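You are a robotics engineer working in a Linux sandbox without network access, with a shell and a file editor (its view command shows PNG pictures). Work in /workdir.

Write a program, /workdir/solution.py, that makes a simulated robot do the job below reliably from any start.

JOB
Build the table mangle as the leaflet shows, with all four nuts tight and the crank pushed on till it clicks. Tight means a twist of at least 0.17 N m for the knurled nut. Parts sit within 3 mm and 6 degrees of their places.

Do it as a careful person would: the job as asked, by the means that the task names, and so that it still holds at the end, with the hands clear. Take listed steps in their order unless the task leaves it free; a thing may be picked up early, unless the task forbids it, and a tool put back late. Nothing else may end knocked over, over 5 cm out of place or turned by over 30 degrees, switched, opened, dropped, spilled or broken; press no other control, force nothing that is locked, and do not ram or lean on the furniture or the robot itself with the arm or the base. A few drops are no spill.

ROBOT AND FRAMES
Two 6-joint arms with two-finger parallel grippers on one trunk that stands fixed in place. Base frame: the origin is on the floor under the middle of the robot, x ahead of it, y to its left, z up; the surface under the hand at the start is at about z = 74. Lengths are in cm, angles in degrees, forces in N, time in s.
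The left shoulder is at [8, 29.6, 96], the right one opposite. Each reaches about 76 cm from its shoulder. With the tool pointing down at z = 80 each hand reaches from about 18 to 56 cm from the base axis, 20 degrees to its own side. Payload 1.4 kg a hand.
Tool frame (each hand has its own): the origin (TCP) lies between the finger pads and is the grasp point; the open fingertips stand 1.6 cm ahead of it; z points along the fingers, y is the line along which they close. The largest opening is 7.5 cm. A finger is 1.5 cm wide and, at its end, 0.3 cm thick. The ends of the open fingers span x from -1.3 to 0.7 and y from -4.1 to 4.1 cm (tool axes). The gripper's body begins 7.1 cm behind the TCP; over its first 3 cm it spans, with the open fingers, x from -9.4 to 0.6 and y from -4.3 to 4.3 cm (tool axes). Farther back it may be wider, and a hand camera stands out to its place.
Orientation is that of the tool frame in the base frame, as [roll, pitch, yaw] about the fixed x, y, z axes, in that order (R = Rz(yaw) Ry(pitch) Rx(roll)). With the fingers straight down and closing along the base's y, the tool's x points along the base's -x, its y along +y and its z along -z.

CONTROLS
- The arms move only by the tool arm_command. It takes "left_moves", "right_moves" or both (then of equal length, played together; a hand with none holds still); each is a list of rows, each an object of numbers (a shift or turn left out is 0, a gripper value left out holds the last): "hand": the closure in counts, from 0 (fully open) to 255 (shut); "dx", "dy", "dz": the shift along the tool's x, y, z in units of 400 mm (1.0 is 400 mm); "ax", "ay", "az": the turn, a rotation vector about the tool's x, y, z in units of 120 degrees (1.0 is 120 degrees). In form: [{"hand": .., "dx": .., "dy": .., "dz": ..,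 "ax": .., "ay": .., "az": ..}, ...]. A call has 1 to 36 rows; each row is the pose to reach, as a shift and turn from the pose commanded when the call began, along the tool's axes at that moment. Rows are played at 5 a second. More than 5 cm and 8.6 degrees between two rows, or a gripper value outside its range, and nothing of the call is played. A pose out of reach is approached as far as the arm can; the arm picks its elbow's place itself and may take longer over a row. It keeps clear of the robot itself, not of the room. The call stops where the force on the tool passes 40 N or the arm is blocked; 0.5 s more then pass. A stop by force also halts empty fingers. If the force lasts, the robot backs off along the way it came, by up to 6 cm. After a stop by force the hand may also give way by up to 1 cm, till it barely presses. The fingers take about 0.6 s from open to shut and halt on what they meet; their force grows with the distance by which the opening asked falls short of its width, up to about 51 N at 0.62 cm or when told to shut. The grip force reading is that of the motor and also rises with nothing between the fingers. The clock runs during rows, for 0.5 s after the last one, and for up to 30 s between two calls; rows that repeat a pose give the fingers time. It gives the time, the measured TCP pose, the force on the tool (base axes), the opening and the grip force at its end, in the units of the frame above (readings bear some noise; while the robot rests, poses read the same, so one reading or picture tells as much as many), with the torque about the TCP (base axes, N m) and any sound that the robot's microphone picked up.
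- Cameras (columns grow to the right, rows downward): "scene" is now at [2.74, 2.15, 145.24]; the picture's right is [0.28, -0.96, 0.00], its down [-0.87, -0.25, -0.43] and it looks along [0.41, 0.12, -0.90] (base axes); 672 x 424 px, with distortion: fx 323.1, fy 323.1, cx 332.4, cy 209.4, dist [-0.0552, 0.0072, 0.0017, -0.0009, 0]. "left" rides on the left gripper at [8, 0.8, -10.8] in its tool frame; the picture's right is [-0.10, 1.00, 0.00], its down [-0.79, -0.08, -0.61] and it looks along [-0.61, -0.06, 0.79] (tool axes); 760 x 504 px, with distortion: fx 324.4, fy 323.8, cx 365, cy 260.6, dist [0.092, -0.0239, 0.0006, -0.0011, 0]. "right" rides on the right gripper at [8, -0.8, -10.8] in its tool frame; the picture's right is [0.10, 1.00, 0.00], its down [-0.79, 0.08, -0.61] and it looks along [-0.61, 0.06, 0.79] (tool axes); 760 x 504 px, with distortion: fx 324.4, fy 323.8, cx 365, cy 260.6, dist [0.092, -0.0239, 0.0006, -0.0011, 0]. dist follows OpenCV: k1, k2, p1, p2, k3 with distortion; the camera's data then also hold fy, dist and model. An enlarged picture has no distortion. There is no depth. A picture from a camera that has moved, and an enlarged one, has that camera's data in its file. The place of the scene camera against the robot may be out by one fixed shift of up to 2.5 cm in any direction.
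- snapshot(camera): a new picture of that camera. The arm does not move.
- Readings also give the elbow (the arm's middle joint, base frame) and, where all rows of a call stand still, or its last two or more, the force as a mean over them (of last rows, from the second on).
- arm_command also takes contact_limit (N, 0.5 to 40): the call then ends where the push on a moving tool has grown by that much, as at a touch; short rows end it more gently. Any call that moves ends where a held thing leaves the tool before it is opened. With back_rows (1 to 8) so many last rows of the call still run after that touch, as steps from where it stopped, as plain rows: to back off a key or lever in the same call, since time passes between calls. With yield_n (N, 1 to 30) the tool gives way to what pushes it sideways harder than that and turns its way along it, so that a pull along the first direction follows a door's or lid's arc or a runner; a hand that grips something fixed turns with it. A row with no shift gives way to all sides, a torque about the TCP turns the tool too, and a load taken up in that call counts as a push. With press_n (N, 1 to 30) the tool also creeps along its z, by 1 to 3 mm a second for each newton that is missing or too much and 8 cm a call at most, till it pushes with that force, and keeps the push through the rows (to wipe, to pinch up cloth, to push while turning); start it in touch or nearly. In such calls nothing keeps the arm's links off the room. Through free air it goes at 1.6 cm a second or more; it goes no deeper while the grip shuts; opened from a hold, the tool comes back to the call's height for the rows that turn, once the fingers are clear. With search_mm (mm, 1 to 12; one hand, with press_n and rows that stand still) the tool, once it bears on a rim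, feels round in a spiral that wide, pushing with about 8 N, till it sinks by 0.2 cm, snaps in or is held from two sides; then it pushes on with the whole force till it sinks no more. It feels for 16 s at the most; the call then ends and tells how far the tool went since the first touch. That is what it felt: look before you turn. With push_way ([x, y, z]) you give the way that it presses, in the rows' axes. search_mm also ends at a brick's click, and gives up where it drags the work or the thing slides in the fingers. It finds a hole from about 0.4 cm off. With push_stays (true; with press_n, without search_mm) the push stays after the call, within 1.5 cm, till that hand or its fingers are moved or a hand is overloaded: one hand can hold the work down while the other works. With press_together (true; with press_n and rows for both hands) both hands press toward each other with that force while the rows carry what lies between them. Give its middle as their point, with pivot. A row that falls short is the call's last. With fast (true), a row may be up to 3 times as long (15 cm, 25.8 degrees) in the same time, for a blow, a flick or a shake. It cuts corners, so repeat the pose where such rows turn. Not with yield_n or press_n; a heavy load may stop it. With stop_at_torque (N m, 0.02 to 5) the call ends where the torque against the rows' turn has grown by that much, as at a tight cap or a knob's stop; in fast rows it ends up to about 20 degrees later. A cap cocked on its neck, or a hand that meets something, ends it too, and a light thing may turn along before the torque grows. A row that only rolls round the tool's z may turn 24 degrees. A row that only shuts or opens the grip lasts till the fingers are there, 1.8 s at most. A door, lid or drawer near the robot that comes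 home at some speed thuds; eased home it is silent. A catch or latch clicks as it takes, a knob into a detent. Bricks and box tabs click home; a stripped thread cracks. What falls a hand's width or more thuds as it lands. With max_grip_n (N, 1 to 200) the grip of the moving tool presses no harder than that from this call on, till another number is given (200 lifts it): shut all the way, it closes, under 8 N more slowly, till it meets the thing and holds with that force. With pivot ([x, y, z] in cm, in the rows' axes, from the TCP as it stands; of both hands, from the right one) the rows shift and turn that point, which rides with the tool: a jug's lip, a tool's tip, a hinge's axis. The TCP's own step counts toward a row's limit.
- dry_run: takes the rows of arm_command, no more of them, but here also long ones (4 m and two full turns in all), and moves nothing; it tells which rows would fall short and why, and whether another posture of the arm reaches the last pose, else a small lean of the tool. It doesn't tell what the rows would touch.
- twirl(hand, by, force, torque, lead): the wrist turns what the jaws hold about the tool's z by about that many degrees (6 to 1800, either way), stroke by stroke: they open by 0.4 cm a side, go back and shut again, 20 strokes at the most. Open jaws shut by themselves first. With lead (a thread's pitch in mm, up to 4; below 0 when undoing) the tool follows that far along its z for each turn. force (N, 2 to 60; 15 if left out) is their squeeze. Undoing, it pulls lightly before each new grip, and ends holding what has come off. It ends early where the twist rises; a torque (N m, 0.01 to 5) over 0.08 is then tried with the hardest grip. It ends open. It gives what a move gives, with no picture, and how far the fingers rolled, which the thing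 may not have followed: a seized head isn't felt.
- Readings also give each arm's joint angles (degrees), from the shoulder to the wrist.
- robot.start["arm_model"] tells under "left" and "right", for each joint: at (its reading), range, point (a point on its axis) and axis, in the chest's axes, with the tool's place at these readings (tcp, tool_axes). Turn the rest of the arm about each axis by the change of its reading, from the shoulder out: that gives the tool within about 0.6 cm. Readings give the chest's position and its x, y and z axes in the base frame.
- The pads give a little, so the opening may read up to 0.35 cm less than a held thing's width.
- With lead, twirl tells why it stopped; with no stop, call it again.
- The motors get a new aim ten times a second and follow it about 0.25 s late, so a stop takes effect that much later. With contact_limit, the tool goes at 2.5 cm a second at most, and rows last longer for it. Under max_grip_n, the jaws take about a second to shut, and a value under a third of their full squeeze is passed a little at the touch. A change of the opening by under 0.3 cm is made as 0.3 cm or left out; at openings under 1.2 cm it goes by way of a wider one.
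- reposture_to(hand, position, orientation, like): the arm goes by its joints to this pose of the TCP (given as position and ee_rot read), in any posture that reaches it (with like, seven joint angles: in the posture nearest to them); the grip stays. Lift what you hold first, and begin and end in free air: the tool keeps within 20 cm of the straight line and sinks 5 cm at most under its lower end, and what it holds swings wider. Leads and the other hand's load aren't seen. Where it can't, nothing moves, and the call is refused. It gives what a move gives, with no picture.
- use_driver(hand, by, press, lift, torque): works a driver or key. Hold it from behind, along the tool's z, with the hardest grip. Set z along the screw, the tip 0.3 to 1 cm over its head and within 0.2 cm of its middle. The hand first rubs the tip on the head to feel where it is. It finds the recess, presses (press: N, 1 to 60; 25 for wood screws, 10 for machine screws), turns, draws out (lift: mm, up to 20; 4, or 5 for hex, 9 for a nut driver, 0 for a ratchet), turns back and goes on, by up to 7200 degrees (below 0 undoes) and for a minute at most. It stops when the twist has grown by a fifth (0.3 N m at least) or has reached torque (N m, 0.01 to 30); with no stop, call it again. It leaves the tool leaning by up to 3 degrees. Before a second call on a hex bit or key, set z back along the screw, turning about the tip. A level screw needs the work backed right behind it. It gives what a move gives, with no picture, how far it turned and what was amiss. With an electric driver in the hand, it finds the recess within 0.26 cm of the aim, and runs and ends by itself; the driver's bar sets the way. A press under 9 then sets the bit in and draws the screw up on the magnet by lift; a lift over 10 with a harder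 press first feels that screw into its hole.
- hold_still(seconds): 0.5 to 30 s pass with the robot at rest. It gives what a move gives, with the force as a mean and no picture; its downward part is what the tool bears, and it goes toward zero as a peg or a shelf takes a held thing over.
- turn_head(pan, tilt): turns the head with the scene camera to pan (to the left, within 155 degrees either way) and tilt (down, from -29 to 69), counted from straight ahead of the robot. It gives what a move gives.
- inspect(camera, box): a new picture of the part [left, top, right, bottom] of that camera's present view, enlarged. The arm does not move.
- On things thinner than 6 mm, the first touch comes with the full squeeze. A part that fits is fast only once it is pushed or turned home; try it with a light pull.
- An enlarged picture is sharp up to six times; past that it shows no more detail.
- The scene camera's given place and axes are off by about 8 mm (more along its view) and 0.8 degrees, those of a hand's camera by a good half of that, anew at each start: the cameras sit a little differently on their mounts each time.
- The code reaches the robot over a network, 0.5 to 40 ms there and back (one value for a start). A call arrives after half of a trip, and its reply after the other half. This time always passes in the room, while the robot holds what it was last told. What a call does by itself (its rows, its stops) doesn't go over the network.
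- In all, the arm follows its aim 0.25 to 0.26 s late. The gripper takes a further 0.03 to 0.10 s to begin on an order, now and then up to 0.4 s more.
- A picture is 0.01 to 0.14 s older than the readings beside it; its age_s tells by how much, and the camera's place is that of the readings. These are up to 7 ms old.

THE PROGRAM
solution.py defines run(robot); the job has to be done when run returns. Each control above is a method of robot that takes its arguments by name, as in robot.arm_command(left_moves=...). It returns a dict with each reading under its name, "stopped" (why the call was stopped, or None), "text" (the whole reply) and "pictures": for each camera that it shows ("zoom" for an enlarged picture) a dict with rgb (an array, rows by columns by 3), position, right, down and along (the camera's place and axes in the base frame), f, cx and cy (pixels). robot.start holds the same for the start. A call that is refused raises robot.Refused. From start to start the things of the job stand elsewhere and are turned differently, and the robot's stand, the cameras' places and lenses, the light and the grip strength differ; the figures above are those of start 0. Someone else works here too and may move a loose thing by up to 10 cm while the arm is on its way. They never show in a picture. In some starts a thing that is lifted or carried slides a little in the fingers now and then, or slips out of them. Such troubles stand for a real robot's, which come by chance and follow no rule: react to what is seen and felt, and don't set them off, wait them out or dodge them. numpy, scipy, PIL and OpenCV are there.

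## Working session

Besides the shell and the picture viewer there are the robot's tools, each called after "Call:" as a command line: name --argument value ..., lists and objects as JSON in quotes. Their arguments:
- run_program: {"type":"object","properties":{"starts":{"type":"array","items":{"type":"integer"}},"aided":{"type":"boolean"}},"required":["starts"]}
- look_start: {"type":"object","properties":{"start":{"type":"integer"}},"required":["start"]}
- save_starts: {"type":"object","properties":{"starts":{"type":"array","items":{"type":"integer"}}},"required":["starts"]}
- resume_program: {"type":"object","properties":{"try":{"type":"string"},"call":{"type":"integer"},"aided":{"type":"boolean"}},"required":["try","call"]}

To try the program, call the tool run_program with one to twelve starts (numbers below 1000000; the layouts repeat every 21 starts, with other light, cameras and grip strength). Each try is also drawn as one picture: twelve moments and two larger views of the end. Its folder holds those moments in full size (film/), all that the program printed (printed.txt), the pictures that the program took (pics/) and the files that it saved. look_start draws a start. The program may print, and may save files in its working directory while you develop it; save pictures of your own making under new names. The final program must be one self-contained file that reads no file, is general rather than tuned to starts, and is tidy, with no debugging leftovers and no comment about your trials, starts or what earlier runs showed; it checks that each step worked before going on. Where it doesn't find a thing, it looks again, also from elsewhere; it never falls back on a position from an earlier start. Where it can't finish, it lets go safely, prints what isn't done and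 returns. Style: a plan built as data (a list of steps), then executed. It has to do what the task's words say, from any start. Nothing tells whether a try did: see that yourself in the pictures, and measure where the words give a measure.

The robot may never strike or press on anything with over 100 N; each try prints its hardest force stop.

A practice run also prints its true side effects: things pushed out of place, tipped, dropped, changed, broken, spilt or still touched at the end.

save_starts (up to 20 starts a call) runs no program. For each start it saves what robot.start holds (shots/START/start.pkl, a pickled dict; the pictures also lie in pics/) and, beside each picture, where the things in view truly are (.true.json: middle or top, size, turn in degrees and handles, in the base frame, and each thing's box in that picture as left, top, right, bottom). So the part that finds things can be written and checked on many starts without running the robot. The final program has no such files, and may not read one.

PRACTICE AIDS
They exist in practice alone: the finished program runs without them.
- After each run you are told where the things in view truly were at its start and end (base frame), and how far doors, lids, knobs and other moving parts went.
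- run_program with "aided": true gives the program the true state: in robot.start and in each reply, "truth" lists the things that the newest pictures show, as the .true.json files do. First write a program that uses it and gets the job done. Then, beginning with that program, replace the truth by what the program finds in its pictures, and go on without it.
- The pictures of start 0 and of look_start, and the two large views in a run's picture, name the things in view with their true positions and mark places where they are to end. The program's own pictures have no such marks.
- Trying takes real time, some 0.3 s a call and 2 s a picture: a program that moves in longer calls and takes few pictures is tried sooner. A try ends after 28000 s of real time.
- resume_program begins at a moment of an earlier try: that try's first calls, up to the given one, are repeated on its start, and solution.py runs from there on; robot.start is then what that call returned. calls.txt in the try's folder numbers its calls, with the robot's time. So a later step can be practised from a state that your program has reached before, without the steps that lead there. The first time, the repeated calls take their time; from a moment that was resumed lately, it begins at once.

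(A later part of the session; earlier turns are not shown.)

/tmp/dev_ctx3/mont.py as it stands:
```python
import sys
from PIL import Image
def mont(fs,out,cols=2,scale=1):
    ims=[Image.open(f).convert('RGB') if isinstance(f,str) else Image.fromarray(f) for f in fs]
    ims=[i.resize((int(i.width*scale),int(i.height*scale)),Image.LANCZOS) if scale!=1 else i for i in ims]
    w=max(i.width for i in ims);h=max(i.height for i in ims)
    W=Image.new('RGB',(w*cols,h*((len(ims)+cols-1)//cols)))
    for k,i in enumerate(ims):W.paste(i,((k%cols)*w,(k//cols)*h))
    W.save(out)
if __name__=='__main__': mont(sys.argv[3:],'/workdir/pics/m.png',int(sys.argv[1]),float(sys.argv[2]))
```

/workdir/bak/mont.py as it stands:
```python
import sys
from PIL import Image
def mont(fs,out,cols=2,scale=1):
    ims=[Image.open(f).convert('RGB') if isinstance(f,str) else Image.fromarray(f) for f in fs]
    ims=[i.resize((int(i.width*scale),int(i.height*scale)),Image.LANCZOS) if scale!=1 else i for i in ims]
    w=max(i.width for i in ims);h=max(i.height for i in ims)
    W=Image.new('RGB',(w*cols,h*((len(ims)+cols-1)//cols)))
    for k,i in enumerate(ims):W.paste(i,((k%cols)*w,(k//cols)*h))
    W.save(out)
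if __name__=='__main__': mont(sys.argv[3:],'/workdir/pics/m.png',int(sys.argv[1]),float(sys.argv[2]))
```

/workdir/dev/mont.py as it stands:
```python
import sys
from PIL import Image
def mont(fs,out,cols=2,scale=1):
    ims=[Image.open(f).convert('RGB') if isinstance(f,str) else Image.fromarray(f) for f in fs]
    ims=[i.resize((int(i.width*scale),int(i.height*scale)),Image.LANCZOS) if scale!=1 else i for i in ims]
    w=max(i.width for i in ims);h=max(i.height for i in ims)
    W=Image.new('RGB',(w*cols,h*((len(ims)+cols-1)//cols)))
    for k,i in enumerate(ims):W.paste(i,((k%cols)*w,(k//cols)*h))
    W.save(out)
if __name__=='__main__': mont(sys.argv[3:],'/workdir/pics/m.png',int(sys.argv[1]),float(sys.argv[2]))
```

```bash
cd /workdir; for r in runs/043*; do echo $r; grep -h -E ' ERR ' $r/log.txt | sed 's/.*ERR //; s/tilt.*//; s/[][]//g' | awk '{n=NF; k=$1; x=$(n-2);y=$(n-1);z=$n; c[k]++; h=sqrt(x*x+y*y); sh[k]+=h*h; sz[k]+=z; sq[k]+=z*z; if(h>mh[k])mh[k]=h} END{for(k in c) printf "  %s n=%d rms_xy=%.2f max=%.2f mean_z=%.2f rms_z=%.2f\n",k,c[k],sqrt(sh[k]/c[k]),mh[k],sz[k]/c[k],sqrt(sq[k]/c[k])}'; done
```

```text
runs/043_start30
  wooden n=5 rms_xy=0.04 max=0.08 mean_z=-0.02 rms_z=0.04
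  drip n=20 rms_xy=0.22 max=0.38 mean_z=0.22 rms_z=0.28
runs/043_start32
runs/043_start33
  wooden n=8 rms_xy=0.08 max=0.16 mean_z=0.07 rms_z=0.08
  drive n=4 rms_xy=0.07 max=0.08 mean_z=0.03 rms_z=0.05
  drip n=7 rms_xy=0.32 max=0.38 mean_z=0.02 rms_z=0.04
  feed n=11 rms_xy=0.08 max=0.12 mean_z=-0.00 rms_z=0.08
  knurled n=26 rms_xy=8.73 max=20.06 mean_z=4.17 rms_z=9.48
  spring n=7 rms_xy=0.10 max=0.16 mean_z=0.02 rms_z=0.03
  top n=8 rms_xy=0.10 max=0.16 mean_z=0.09 rms_z=0.11
  brass n=8 rms_xy=0.07 max=0.14 mean_z=0.03 rms_z=0.05
runs/043_start37
  wooden n=11 rms_xy=0.09 max=0.18 mean_z=0.08 rms_z=0.09
  drive n=4 rms_xy=0.06 max=0.08 mean_z=0.03 rms_z=0.04
  drip n=4 rms_xy=0.05 max=0.08 mean_z=-0.04 rms_z=0.04
  feed n=14 rms_xy=0.08 max=0.16 mean_z=-0.02 rms_z=0.09
  knurled n=14 rms_xy=2.59 max=5.67 mean_z=0.31 rms_z=0.79
  spring n=6 rms_xy=0.16 max=0.25 mean_z=0.02 rms_z=0.05
  top n=8 rms_xy=0.08 max=0.12 mean_z=0.06 rms_z=0.07
  brass n=9 rms_xy=0.09 max=0.14 mean_z=0.08 rms_z=0.15
```

```bash
cd /workdir/dev; rm -f ../pics/m.png; python3 mont.py 3 0.66 ../runs/043_start33/dbg/{324,331,332,333}.jpg ../runs/043_start33/dbg/{088,090}.jpg; cd ..;  W=125 ./L 043_start33 324 362 ' (sided|room|rest|side|missing|identify|small|lower|frame|held|ERR|align) ' | head -30
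```

```text
c324 STATE 2 t=655 real=1130
c324 STEP 3 fit wood
c324 legs wood 2 11.53 left leans 8.74 -15.00 [22.48 -21.80 75.75] [52.00 15.00 74.00]
c328 refine wood .42 [-.09 .08 0] .45 #87
c328 confirm wood .22 .70 wooden bearing .36 4.73
c328 TROUBLE the wood lies otherwise than it seemed
c328 legs wood 3 28.62 right leans 4.37 -30 [23.74 -21.37 76.14] [30.55 -31.95 75.47]
c334 refine wood .25 [-.91 -.85 -.04] 2.25 #88
c334 confirm wood .14 .73 wooden bearing .54 3.80
c334 TROUBLE the wood lies otherwise than it seemed
c334 legs wood 2 11.17 left leans 8.09 -15.00 [22.29 -21.78 75.87] [52.00 13.00 74.00]
c341 refine wood .42 [0 .10 0] .77 #89
c341 confirm wood .27 .78 wooden bearing .47 4.60
c341 TROUBLE the wood lies otherwise than it seemed
c341 legs wood 3 27.87 right leans 2.83 -30 [23.51 -21.36 76.09] [31.00 -31.10 75.47]
c347 refine wood .25 [-1.44 -.16 -.06] 8.29 #90
c347 confirm wood 0 0
c350 refine wood .10 [-.05 .01 -.04] .11 #91
c354 TROUBLE the wood has been moved
c354 legs wood 2 12.25 left leans -6.47 -30 [22.30 -21.73 75.82] [24.00 43.00 74.00]
c361 refine wood .64 [.03 -.01 .06] .43 #93
c361 confirm wood .52 .95 wooden bearing .49 .24
c361 seat 2.20 15.09 18.57
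```

View /workdir/pics/m.png

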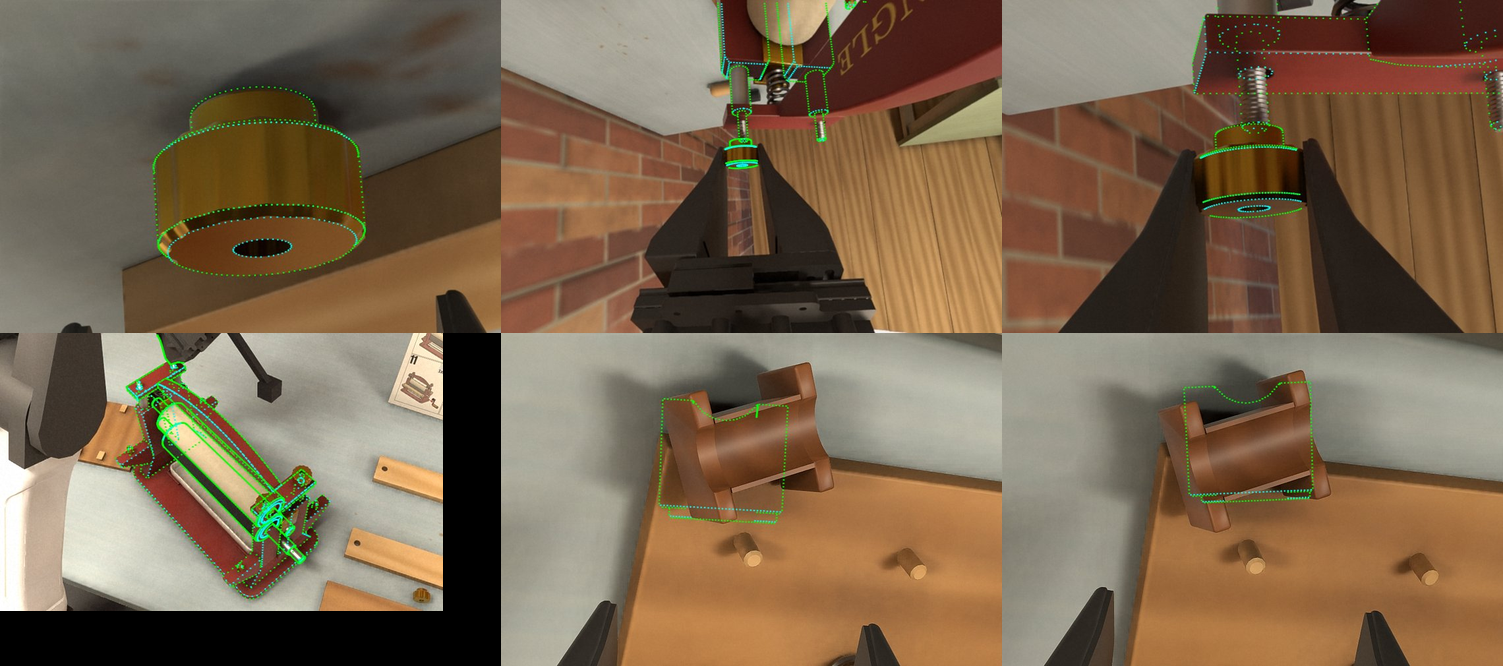

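```bash
cd /workdir; for r in runs/04[1-3]* runs/03[6-9]*; do awk -v r=${r#runs/} '/legs knurled/{lean=$9;first=1} /gripped knurled/{g=$0; sub(/.*\[/,"[",g); g=substr(g,1,18)} /held knurled/{h=$0; sub(/.*nut /,"",h); h=substr(h,1,24)} /ERR knurled/{if(first==2){e=$0; sub(/.*nut /,"",e); print r,$1,"lean",lean,"grip",g,"held",h,"ERR",substr(e,1,19)}; first++}' $r/log.txt 2>/dev/null; done | head -30
```

```text
043_start33 c761 lean 0.01 grip [0.01 0.13 0.24 -0 held 0.68 [-0.21 -0.02 -0.25  ERR [-17.85 -8.87 21.48
043_start33 c900 lean 13.03 grip [0.07 -0.03 0.12 0 held 0.74 [-0.13 -0.00 -0.08  ERR [-0.09 -0.04 -0.04]
043_start33 c1004 lean 44.99 grip [-0.12 -0.04 -0.09 held 0.69 [-0.15 -0.02 0.39 0 ERR [-0.25 -0.08 -0.01]
043_start33 c1204 lean 45.00 grip [-0.10 -0.13 0.07  held 0.67 [0.20 -0.00 -0.39 0 ERR [-0.09 -0.02 0.06] 
043_start37 c637 lean 14.99 grip [-0.11 -0.00 0.02  held 0.81 [0.06 -0.01 0.11 0. ERR [0.07 0.22 -0.13] t
043_start37 c754 lean 21.98 grip [-0.00 -0.09 -0.14 held 0.62 [-0.06 0.00 0.24 0. ERR [0.05 -5.56 1.54] t
043_start37 c860 lean 29.99 grip [0.01 0.04 0.01 0. held 0.76 [-0.19 -0.02 0.19 0 ERR [-0.00 0.12 -0.09] 
043_start37 c991 lean 48.49 grip [-0.02 0.04 -0.07  held 0.72 [0.04 0.01 -0.16 0. ERR [0.02 -0.09 0.06] t
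037_start30 c993 lean 14.98 grip [0.02 -0.04 0.07 0 held 0.78 [0.15 0.01 -0.26 -0 ERR [20.22 24.21 21.41]
037_start33 c644 lean 13.13 grip [0.03 0.17 -0.05 - held 0.56 [-0.04 0.03 0.56 -0 ERR [-19.25 -5.68 21.54
037_start37 c628 lean 14.99 grip [-0.17 0.18 0.00 - held 0.80 [-0.02 0.01 0.08 0. ERR [0.02 0.25 -0.06] t
```

```bash
cd /workdir/dev; sed -n '/^class Bundle/,/^def best_fit/p' geo.py see.py | head -110; grep -n "see_frame\|follow_frame" *.py | grep -E '^(job|move|shop|look)'
```

```text
class Bundle:
    """Bodies that are fitted to several views together. Each hangs on another one by a soft tie; body 0 stands still."""

    def __init__(self):
        self.ties, self.places, self.cameras, self.shapes, self.sights = [(0, np.eye(4), np.eye(6))], [np.eye(4)], [], [], []

    def add(self, base, anchor, hold, shape=None, cover=(), views=None):
        """Adds a body that is expected at some pose in its base. Returns its number."""
        self.ties.append((base, anchor, hold))
        self.places.append(anchor)
        if shape:
            self.shapes.append((len(self.places) - 1, shape, cover, views))
        return len(self.places) - 1

    def carry(self, view, body):
        """Lets the camera of a view ride on a body."""
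        self.cameras.append((view, body, inv(self.pose(body)) @ view.T))

    def pose(self, k):
        return self.pose(self.ties[k][0]) @ self.places[k] if k else np.eye(4)

    def motion(self, k):
        """How a body moves, in its own frame, with small changes of all the places."""
        own = np.eye(6, 6 * len(self.places), 6 * k)
        return own + adjoint(inv(self.places[k])) @ self.motion(self.ties[k][0]) if k else 0 * own

    def arrange(self, places):
        self.places = list(places)
        for view, body, mount in self.cameras:
            view.T = self.pose(body) @ mount

    def strains(self):
        """For each tie, the way back to its anchor and its pull."""
        ways = [untwist(inv(place) @ anchor) for place, (_, anchor, _) in zip(self.places, self.ties)]
        return np.concatenate(ways), np.concatenate([hold @ way for way, (_, _, hold) in zip(ways, self.ties)])

    def watch(self, most):
        """Works out which edges are in sight."""
        self.sights = [(body, shape, view, carrier, in_sight(view, shape, self.pose(body), cover, most))
                       for body, shape, cover, views in self.shapes for view, carrier, _ in self.cameras if views is None or view in views]

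    def traces(self, reach, sights=None):
        return [(body, carrier, Trace(view, shape, self.pose(body), reach, shown))
                for body, shape, view, carrier, shown in (self.sights if sights is None else sights) if len(shown[0]) > 5]

    def fit(self, reaches):
        for reach in reaches:
            traces = self.traces(reach)
            for width in WIDTHS:
                information, pull = block_diag(*(hold for _, _, hold in self.ties)), self.strains()[1]
                for body, carrier, trace in traces:
                    T = self.pose(body)
                    H, g = trace.equations(T, width)
                    J = self.motion(body) - adjoint(inv(T) @ self.pose(carrier)) @ self.motion(carrier)
                    information, pull = information + J.T @ H @ J, pull + J.T @ g
                steps = np.linalg.solve(information, pull).reshape(-1, 6)
                self.arrange(place @ twist(step) for place, step in zip(self.places, steps))

    def share(self, tolerance, sights):
        """The mean support of the edges in some of the sights."""
        support = [t.support(self.pose(body), tolerance) for body, _, t in self.traces(2.5 * tolerance, sights)]
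        return np.concatenate(support).mean() if support else 0.

    def merit(self, tolerance):
        """The support of all edges in sight, less the strain of the ties."""
        support = sum(t.support(self.pose(body), tolerance).sum() * min(1., 40 / t.n) for body, _, t in self.traces(2.5 * tolerance))
        return support - np.dot(*self.strains()) / 2
from arm import *

# ---------------------------------------------------------------- finding things in pictures

# Least and greatest brightness, redness, yellowness and hue of each paint, counted from those of the table.
PAINTS = {'table': ((-0.9, -0.07, -0.09, -9), (0.6, 0.045, 0.055, 9)),
          'red': ((-1.9, 0.62, 0.2, 0), (0, 1.5, 0.8, 0.8)),
          'black': ((-3, -0.1, -0.15, -9), (-0.6, 0.28, 0.28, 9)),
          'steel': ((-3, -0.1, -0.15, -9), (-0.42, 0.24, 0.3, 9)),
          'cream': ((-0.7, 0, 0.04, 0), (0.7, 0.22, 0.32, 9)),
          'white': ((-0.6, 0.015, 0.025, 0), (0.7, 0.19, 0.21, 9)),
          'pine': ((-0.5, 0.12, 0.28, 0), (0.5, 0.35, 0.56, 9)),
          'oak': ((-0.9, 0.3, 0.4, 1.1), (0.2, 0.55, 0.75, 2)),
          'brown': ((-2, 0.25, 0.2, 0.74), (-0.25, 0.7, 0.8, 1.2)),
          'brass': ((-2, -0.1, 0.48, 1.9), (0.6, 0.75, 2.5, 99))}
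PALE = ('table', 'white', 'cream')


def level(T):
    """x, y and yaw of a pose."""
    return np.array([T[0, 3], T[1, 3], heading(T[:, 0])])


def on_table(place):
    return shift(place[0], place[1], TABLE) @ turn_z(place[2])


def raised(T, height):
    return shift(z=height) @ T


def at_height(view, shape, T, height):
    """A pose slid along the line of sight till the shape's middle is at some height."""
    ray = apply(T, shape.centre) - view.T[:3, 3]
    return shift(*ray * ((height - view.T[2, 3]) / ray[2] - 1)) @ T


def best_fit(views, shape, starts, hold, tolerance, cover=(), keep=6, fine=0.06, anchor=None):
job.py:73:        if self.see_frame(views, 0.4 if first else 0.12, side, arm) < 0.25:
job.py:77:            self.see_frame(views, 0.12, side, arm)
job.py:167:        if self.see_frame(views, 0.3, side, arm, thing) < 0.25:
job.py:227:        self.see_frame([arm.look()], 0.5)
job.py:334:        self.see_frame(views + [arm.look()] if careful else views, 0.3 if careful else 0.1, side, arm)
job.py:403:            self.follow_frame(self.look_at(self.frame), 1.5)
move.py:105:    def see_frame(self, views, spread, side=(), arm=None, without=None):
move.py:225:        self.follow_frame(arm, 0.8)
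move.py:227:        self.follow_frame(arm, 0.2)
move.py:250:        self.follow_frame(arm, 1.5)
move.py:253:    def follow_frame(self, arm, spread):
move.py:254:        if self.see_frame([arm.look()], spread) < 0.3:
```

```bash
cd /workdir/dev; cat find.py
```

```text
from see import *

# ---------------------------------------------------------------- what is where

TABLE_MIDDLE = table_grid(1, (30, -20), (62, 65)).reshape(-1, 3)
ON_CRADLE = 0.9
FRAME_SIDES = Shape(FRAME.shape.solids[1:], spacing=5.)


class Stock:
    """The things that have been found, and the table that they lie on."""

    def __init__(self):
        self.things, self.outline, self.dropped = [], None, False
        self.grid = table_grid(1.)
        self.seen = np.zeros(self.grid.shape[:2], bool)

    def of_kind(self, *kinds):
        return [t for t in self.things if t.kind in kinds]

    def missing(self, kinds=PARTS):
        return [kind for kind in kinds if len(self.of_kind(kind)) < kind.count]

    @property
    def frame(self):
        return self.of_kind(FRAME)[0]

    def set_frame(self, T):
        self.frame.T = T
        for thing in self.things:
            if thing.place is not None:
                thing.T = T @ thing.place

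    def carry(self, T):
        """Moves the whole map."""
        for thing in self.things:
            thing.T = T @ thing.T
        self.outline = apply(T, section(self.outline, 2, TABLE))[:, :2]

    def in_frame(self, thing):
        """Whether a loose thing has come to lie in or on the frame."""
        return (np.abs(apply(inv(self.frame.T), thing.centre)[:2]) < (15, 7.5)).all() or thing.centre[2] > TABLE + 5

    def cover(self, thing):
        """The things that may hide parts of a thing."""
        return [(t.shape, t.T, 0.05) for t in self.things
                if t is not thing and np.linalg.norm(t.centre - thing.centre) < t.shape.radius + thing.shape.radius + 12]

    def ground(self, points):
        """Points set down on the table, or on the flat things that lie there."""
        out = np.array(points, float)
        out[..., 2] = TABLE
        for thing in self.of_kind(PEG_BOARD, BOARD, CRADLE, FRAME):
            if thing.place is None:
                corners = thing.shape.solids[0].corners
                over = (np.abs(apply(inv(thing.T), out)[..., :2]) < corners.max(0)[:2]).all(-1)
                out[..., 2] = np.where(over, np.maximum(out[..., 2], thing.T[2, 3] + corners[:, 2].max()), out[..., 2])
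        return out

    def screen(self, scan, *without):
        """Hides the known things in a scan, but for the flat ones that others may lie on."""
        for thing in self.things:
            flat = thing.kind in (BOARD, PEG_BOARD) and thing.place is None or thing.kind is PAN and self.dropped
            if thing not in without and not flat:
                shape = FRAME_SIDES if thing.kind is FRAME and self.dropped else thing.shape
                scan.hide(shape, thing.T, 0.25 * scan.scale(thing.centre))

    def find_large(self, scan, kind, height=0.1):
        """Adds the missing things of one kind that a scan shows."""
        step = 1.4 if kind is LEAFLET else 0.7
        spots = table_grid(step).reshape(-1, 3)
        spots = spots[(inset(self.outline, spots) > -3) & (self.ground(spots)[:, 2] < TABLE + 1.3)]
        uv = scan.view.project(spots + (0, 0, 1 if kind is FRAME else kind.shape.centre[2]))
        reach = 3 * scan.scale(scan.view.on_plane(scan.view.size / 2, TABLE)) if kind in (CRANK, RAIL) else 3
        painted = cv2.morphologyEx((scan.paint(kind.paint) & ~scan.hidden).astype(np.uint8), cv2.MORPH_OPEN, disc(2.5))
        spots = spots[(lookup(cv2.dilate(painted, np.ones((int(2 * reach),) * 2)), uv) > 0) & scan.view.inside(uv, -100)]
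        if kind in (DRIVE_ROLLER, TOP_ROLLER):
            spots = spots + (0, 0, ON_CRADLE)
        found = scan.best(kind, spots, 0.7 * step, 7 + kind.count, height=height) if len(spots) else []
        trace('large', kind.name, *[t.score for t in found[:4]])  #DEV
        for thing in found:
            apart = all(np.linalg.norm(thing.centre - t.centre) > 4 for t in self.things if t.kind is not CRADLE)
            if kind in self.missing([kind]) and thing.score > 0.3 and apart:
                self.things.append(thing)
                if kind not in (BOARD, PEG_BOARD):
                    scan.hide(thing.shape, thing.T, 0.25 * scan.scale(thing.centre))
                if kind is TOP_ROLLER and self.of_kind(DRIVE_ROLLER) and self.missing([CRADLE]):
                    middle = (thing.T[:3, 3] + self.of_kind(DRIVE_ROLLER)[0].T[:3, 3]) / 2
                    self.things.append(Thing(CRADLE, on_table([middle[0], middle[1], heading(thing.T[:, 0])])))
                    scan.hide(CRADLE.shape, self.things[-1].T, 0.8 * scan.scale(middle))

    def sunk(self, thing):
        """How deep a thing reaches into the table or the flat things on it."""
        points = apply(thing.T, thing.shape.points[::7])
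        flats = [t for t in self.of_kind(PEG_BOARD, BOARD) if t.place is None]
        return max([TABLE - points[:, 2].min()] + [-t.shape.distance(apply(inv(t.T), points)).min() for t in flats])

    def identify(self, scan, paint, point, spread, count=3):
        """The small part of some paint that fits best near a point: lying level, or else tipped on an edge."""
        steps = np.arange(-spread, spread + 0.01, 0.2)
        spots = self.ground(point + np.array([(a, b, 0) for a in steps for b in steps]))
        around = section(circle(1.8 + spread / 2), 2, 0)
        uphill = (self.ground(point + around)[:, 2] - TABLE) @ around
        found = []
        for kind in [kind for kind in PARTS if kind.small and kind.paint == paint]:
            for height in np.unique(spots[:, 2].round(1)):
                found += [(t.score, t) for t in scan.best(kind, spots[spots[:, 2].round(1) == height], 0.2, count, height=0.01, tilt=0.3)]
            if np.linalg.norm(uphill) > 0.5 and kind is not SPRING and max(found, default=(0,), key=lambda f: f[0])[0] < 0.72:
                for angle in (14, 30):
                    tip = pose(rot(unit(np.cross(uphill, (0, 0, 1))) * math.radians(angle)))
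                    found += [(t.score - 0.06, t) for t in scan.best(kind, spots * (1, 1, 0) + (0, 0, TABLE), 0.2, count, tip, 0.1, 10)]
        return max(found, key=lambda f: f[0] - 0.15 * (self.sunk(f[1]) > 0.35), default=(0, None))[1]

    def find_small(self, scan, enlarge=None):
        """Adds the missing small parts that a scan shows; enlarge gives a closer scan of a place."""
        found = []
        for paint in sorted({kind.paint for kind in self.missing() if kind.small}):
            for point in scan.blobs(paint):
                thing = self.identify(scan, paint, point, 1.)
                if thing and thing.score > 0.15 and enlarge:
                    thing = self.identify(enlarge(thing.centre), paint, thing.centre, 0.6, 3)
                found += [thing] if thing else []
        found.sort(key=lambda t: -t.score)
        trace('small', *['%s %.2f' % (t.kind.name[:3], t.score) for t in found])  #DEV
        for thing in found:
            apart = all(np.linalg.norm(thing.centre - t.centre) > 1.7 for t in self.things if t.kind.small)
            if self.missing([thing.kind]) and thing.score > 0.3 and apart:
                self.things.append(thing)
```

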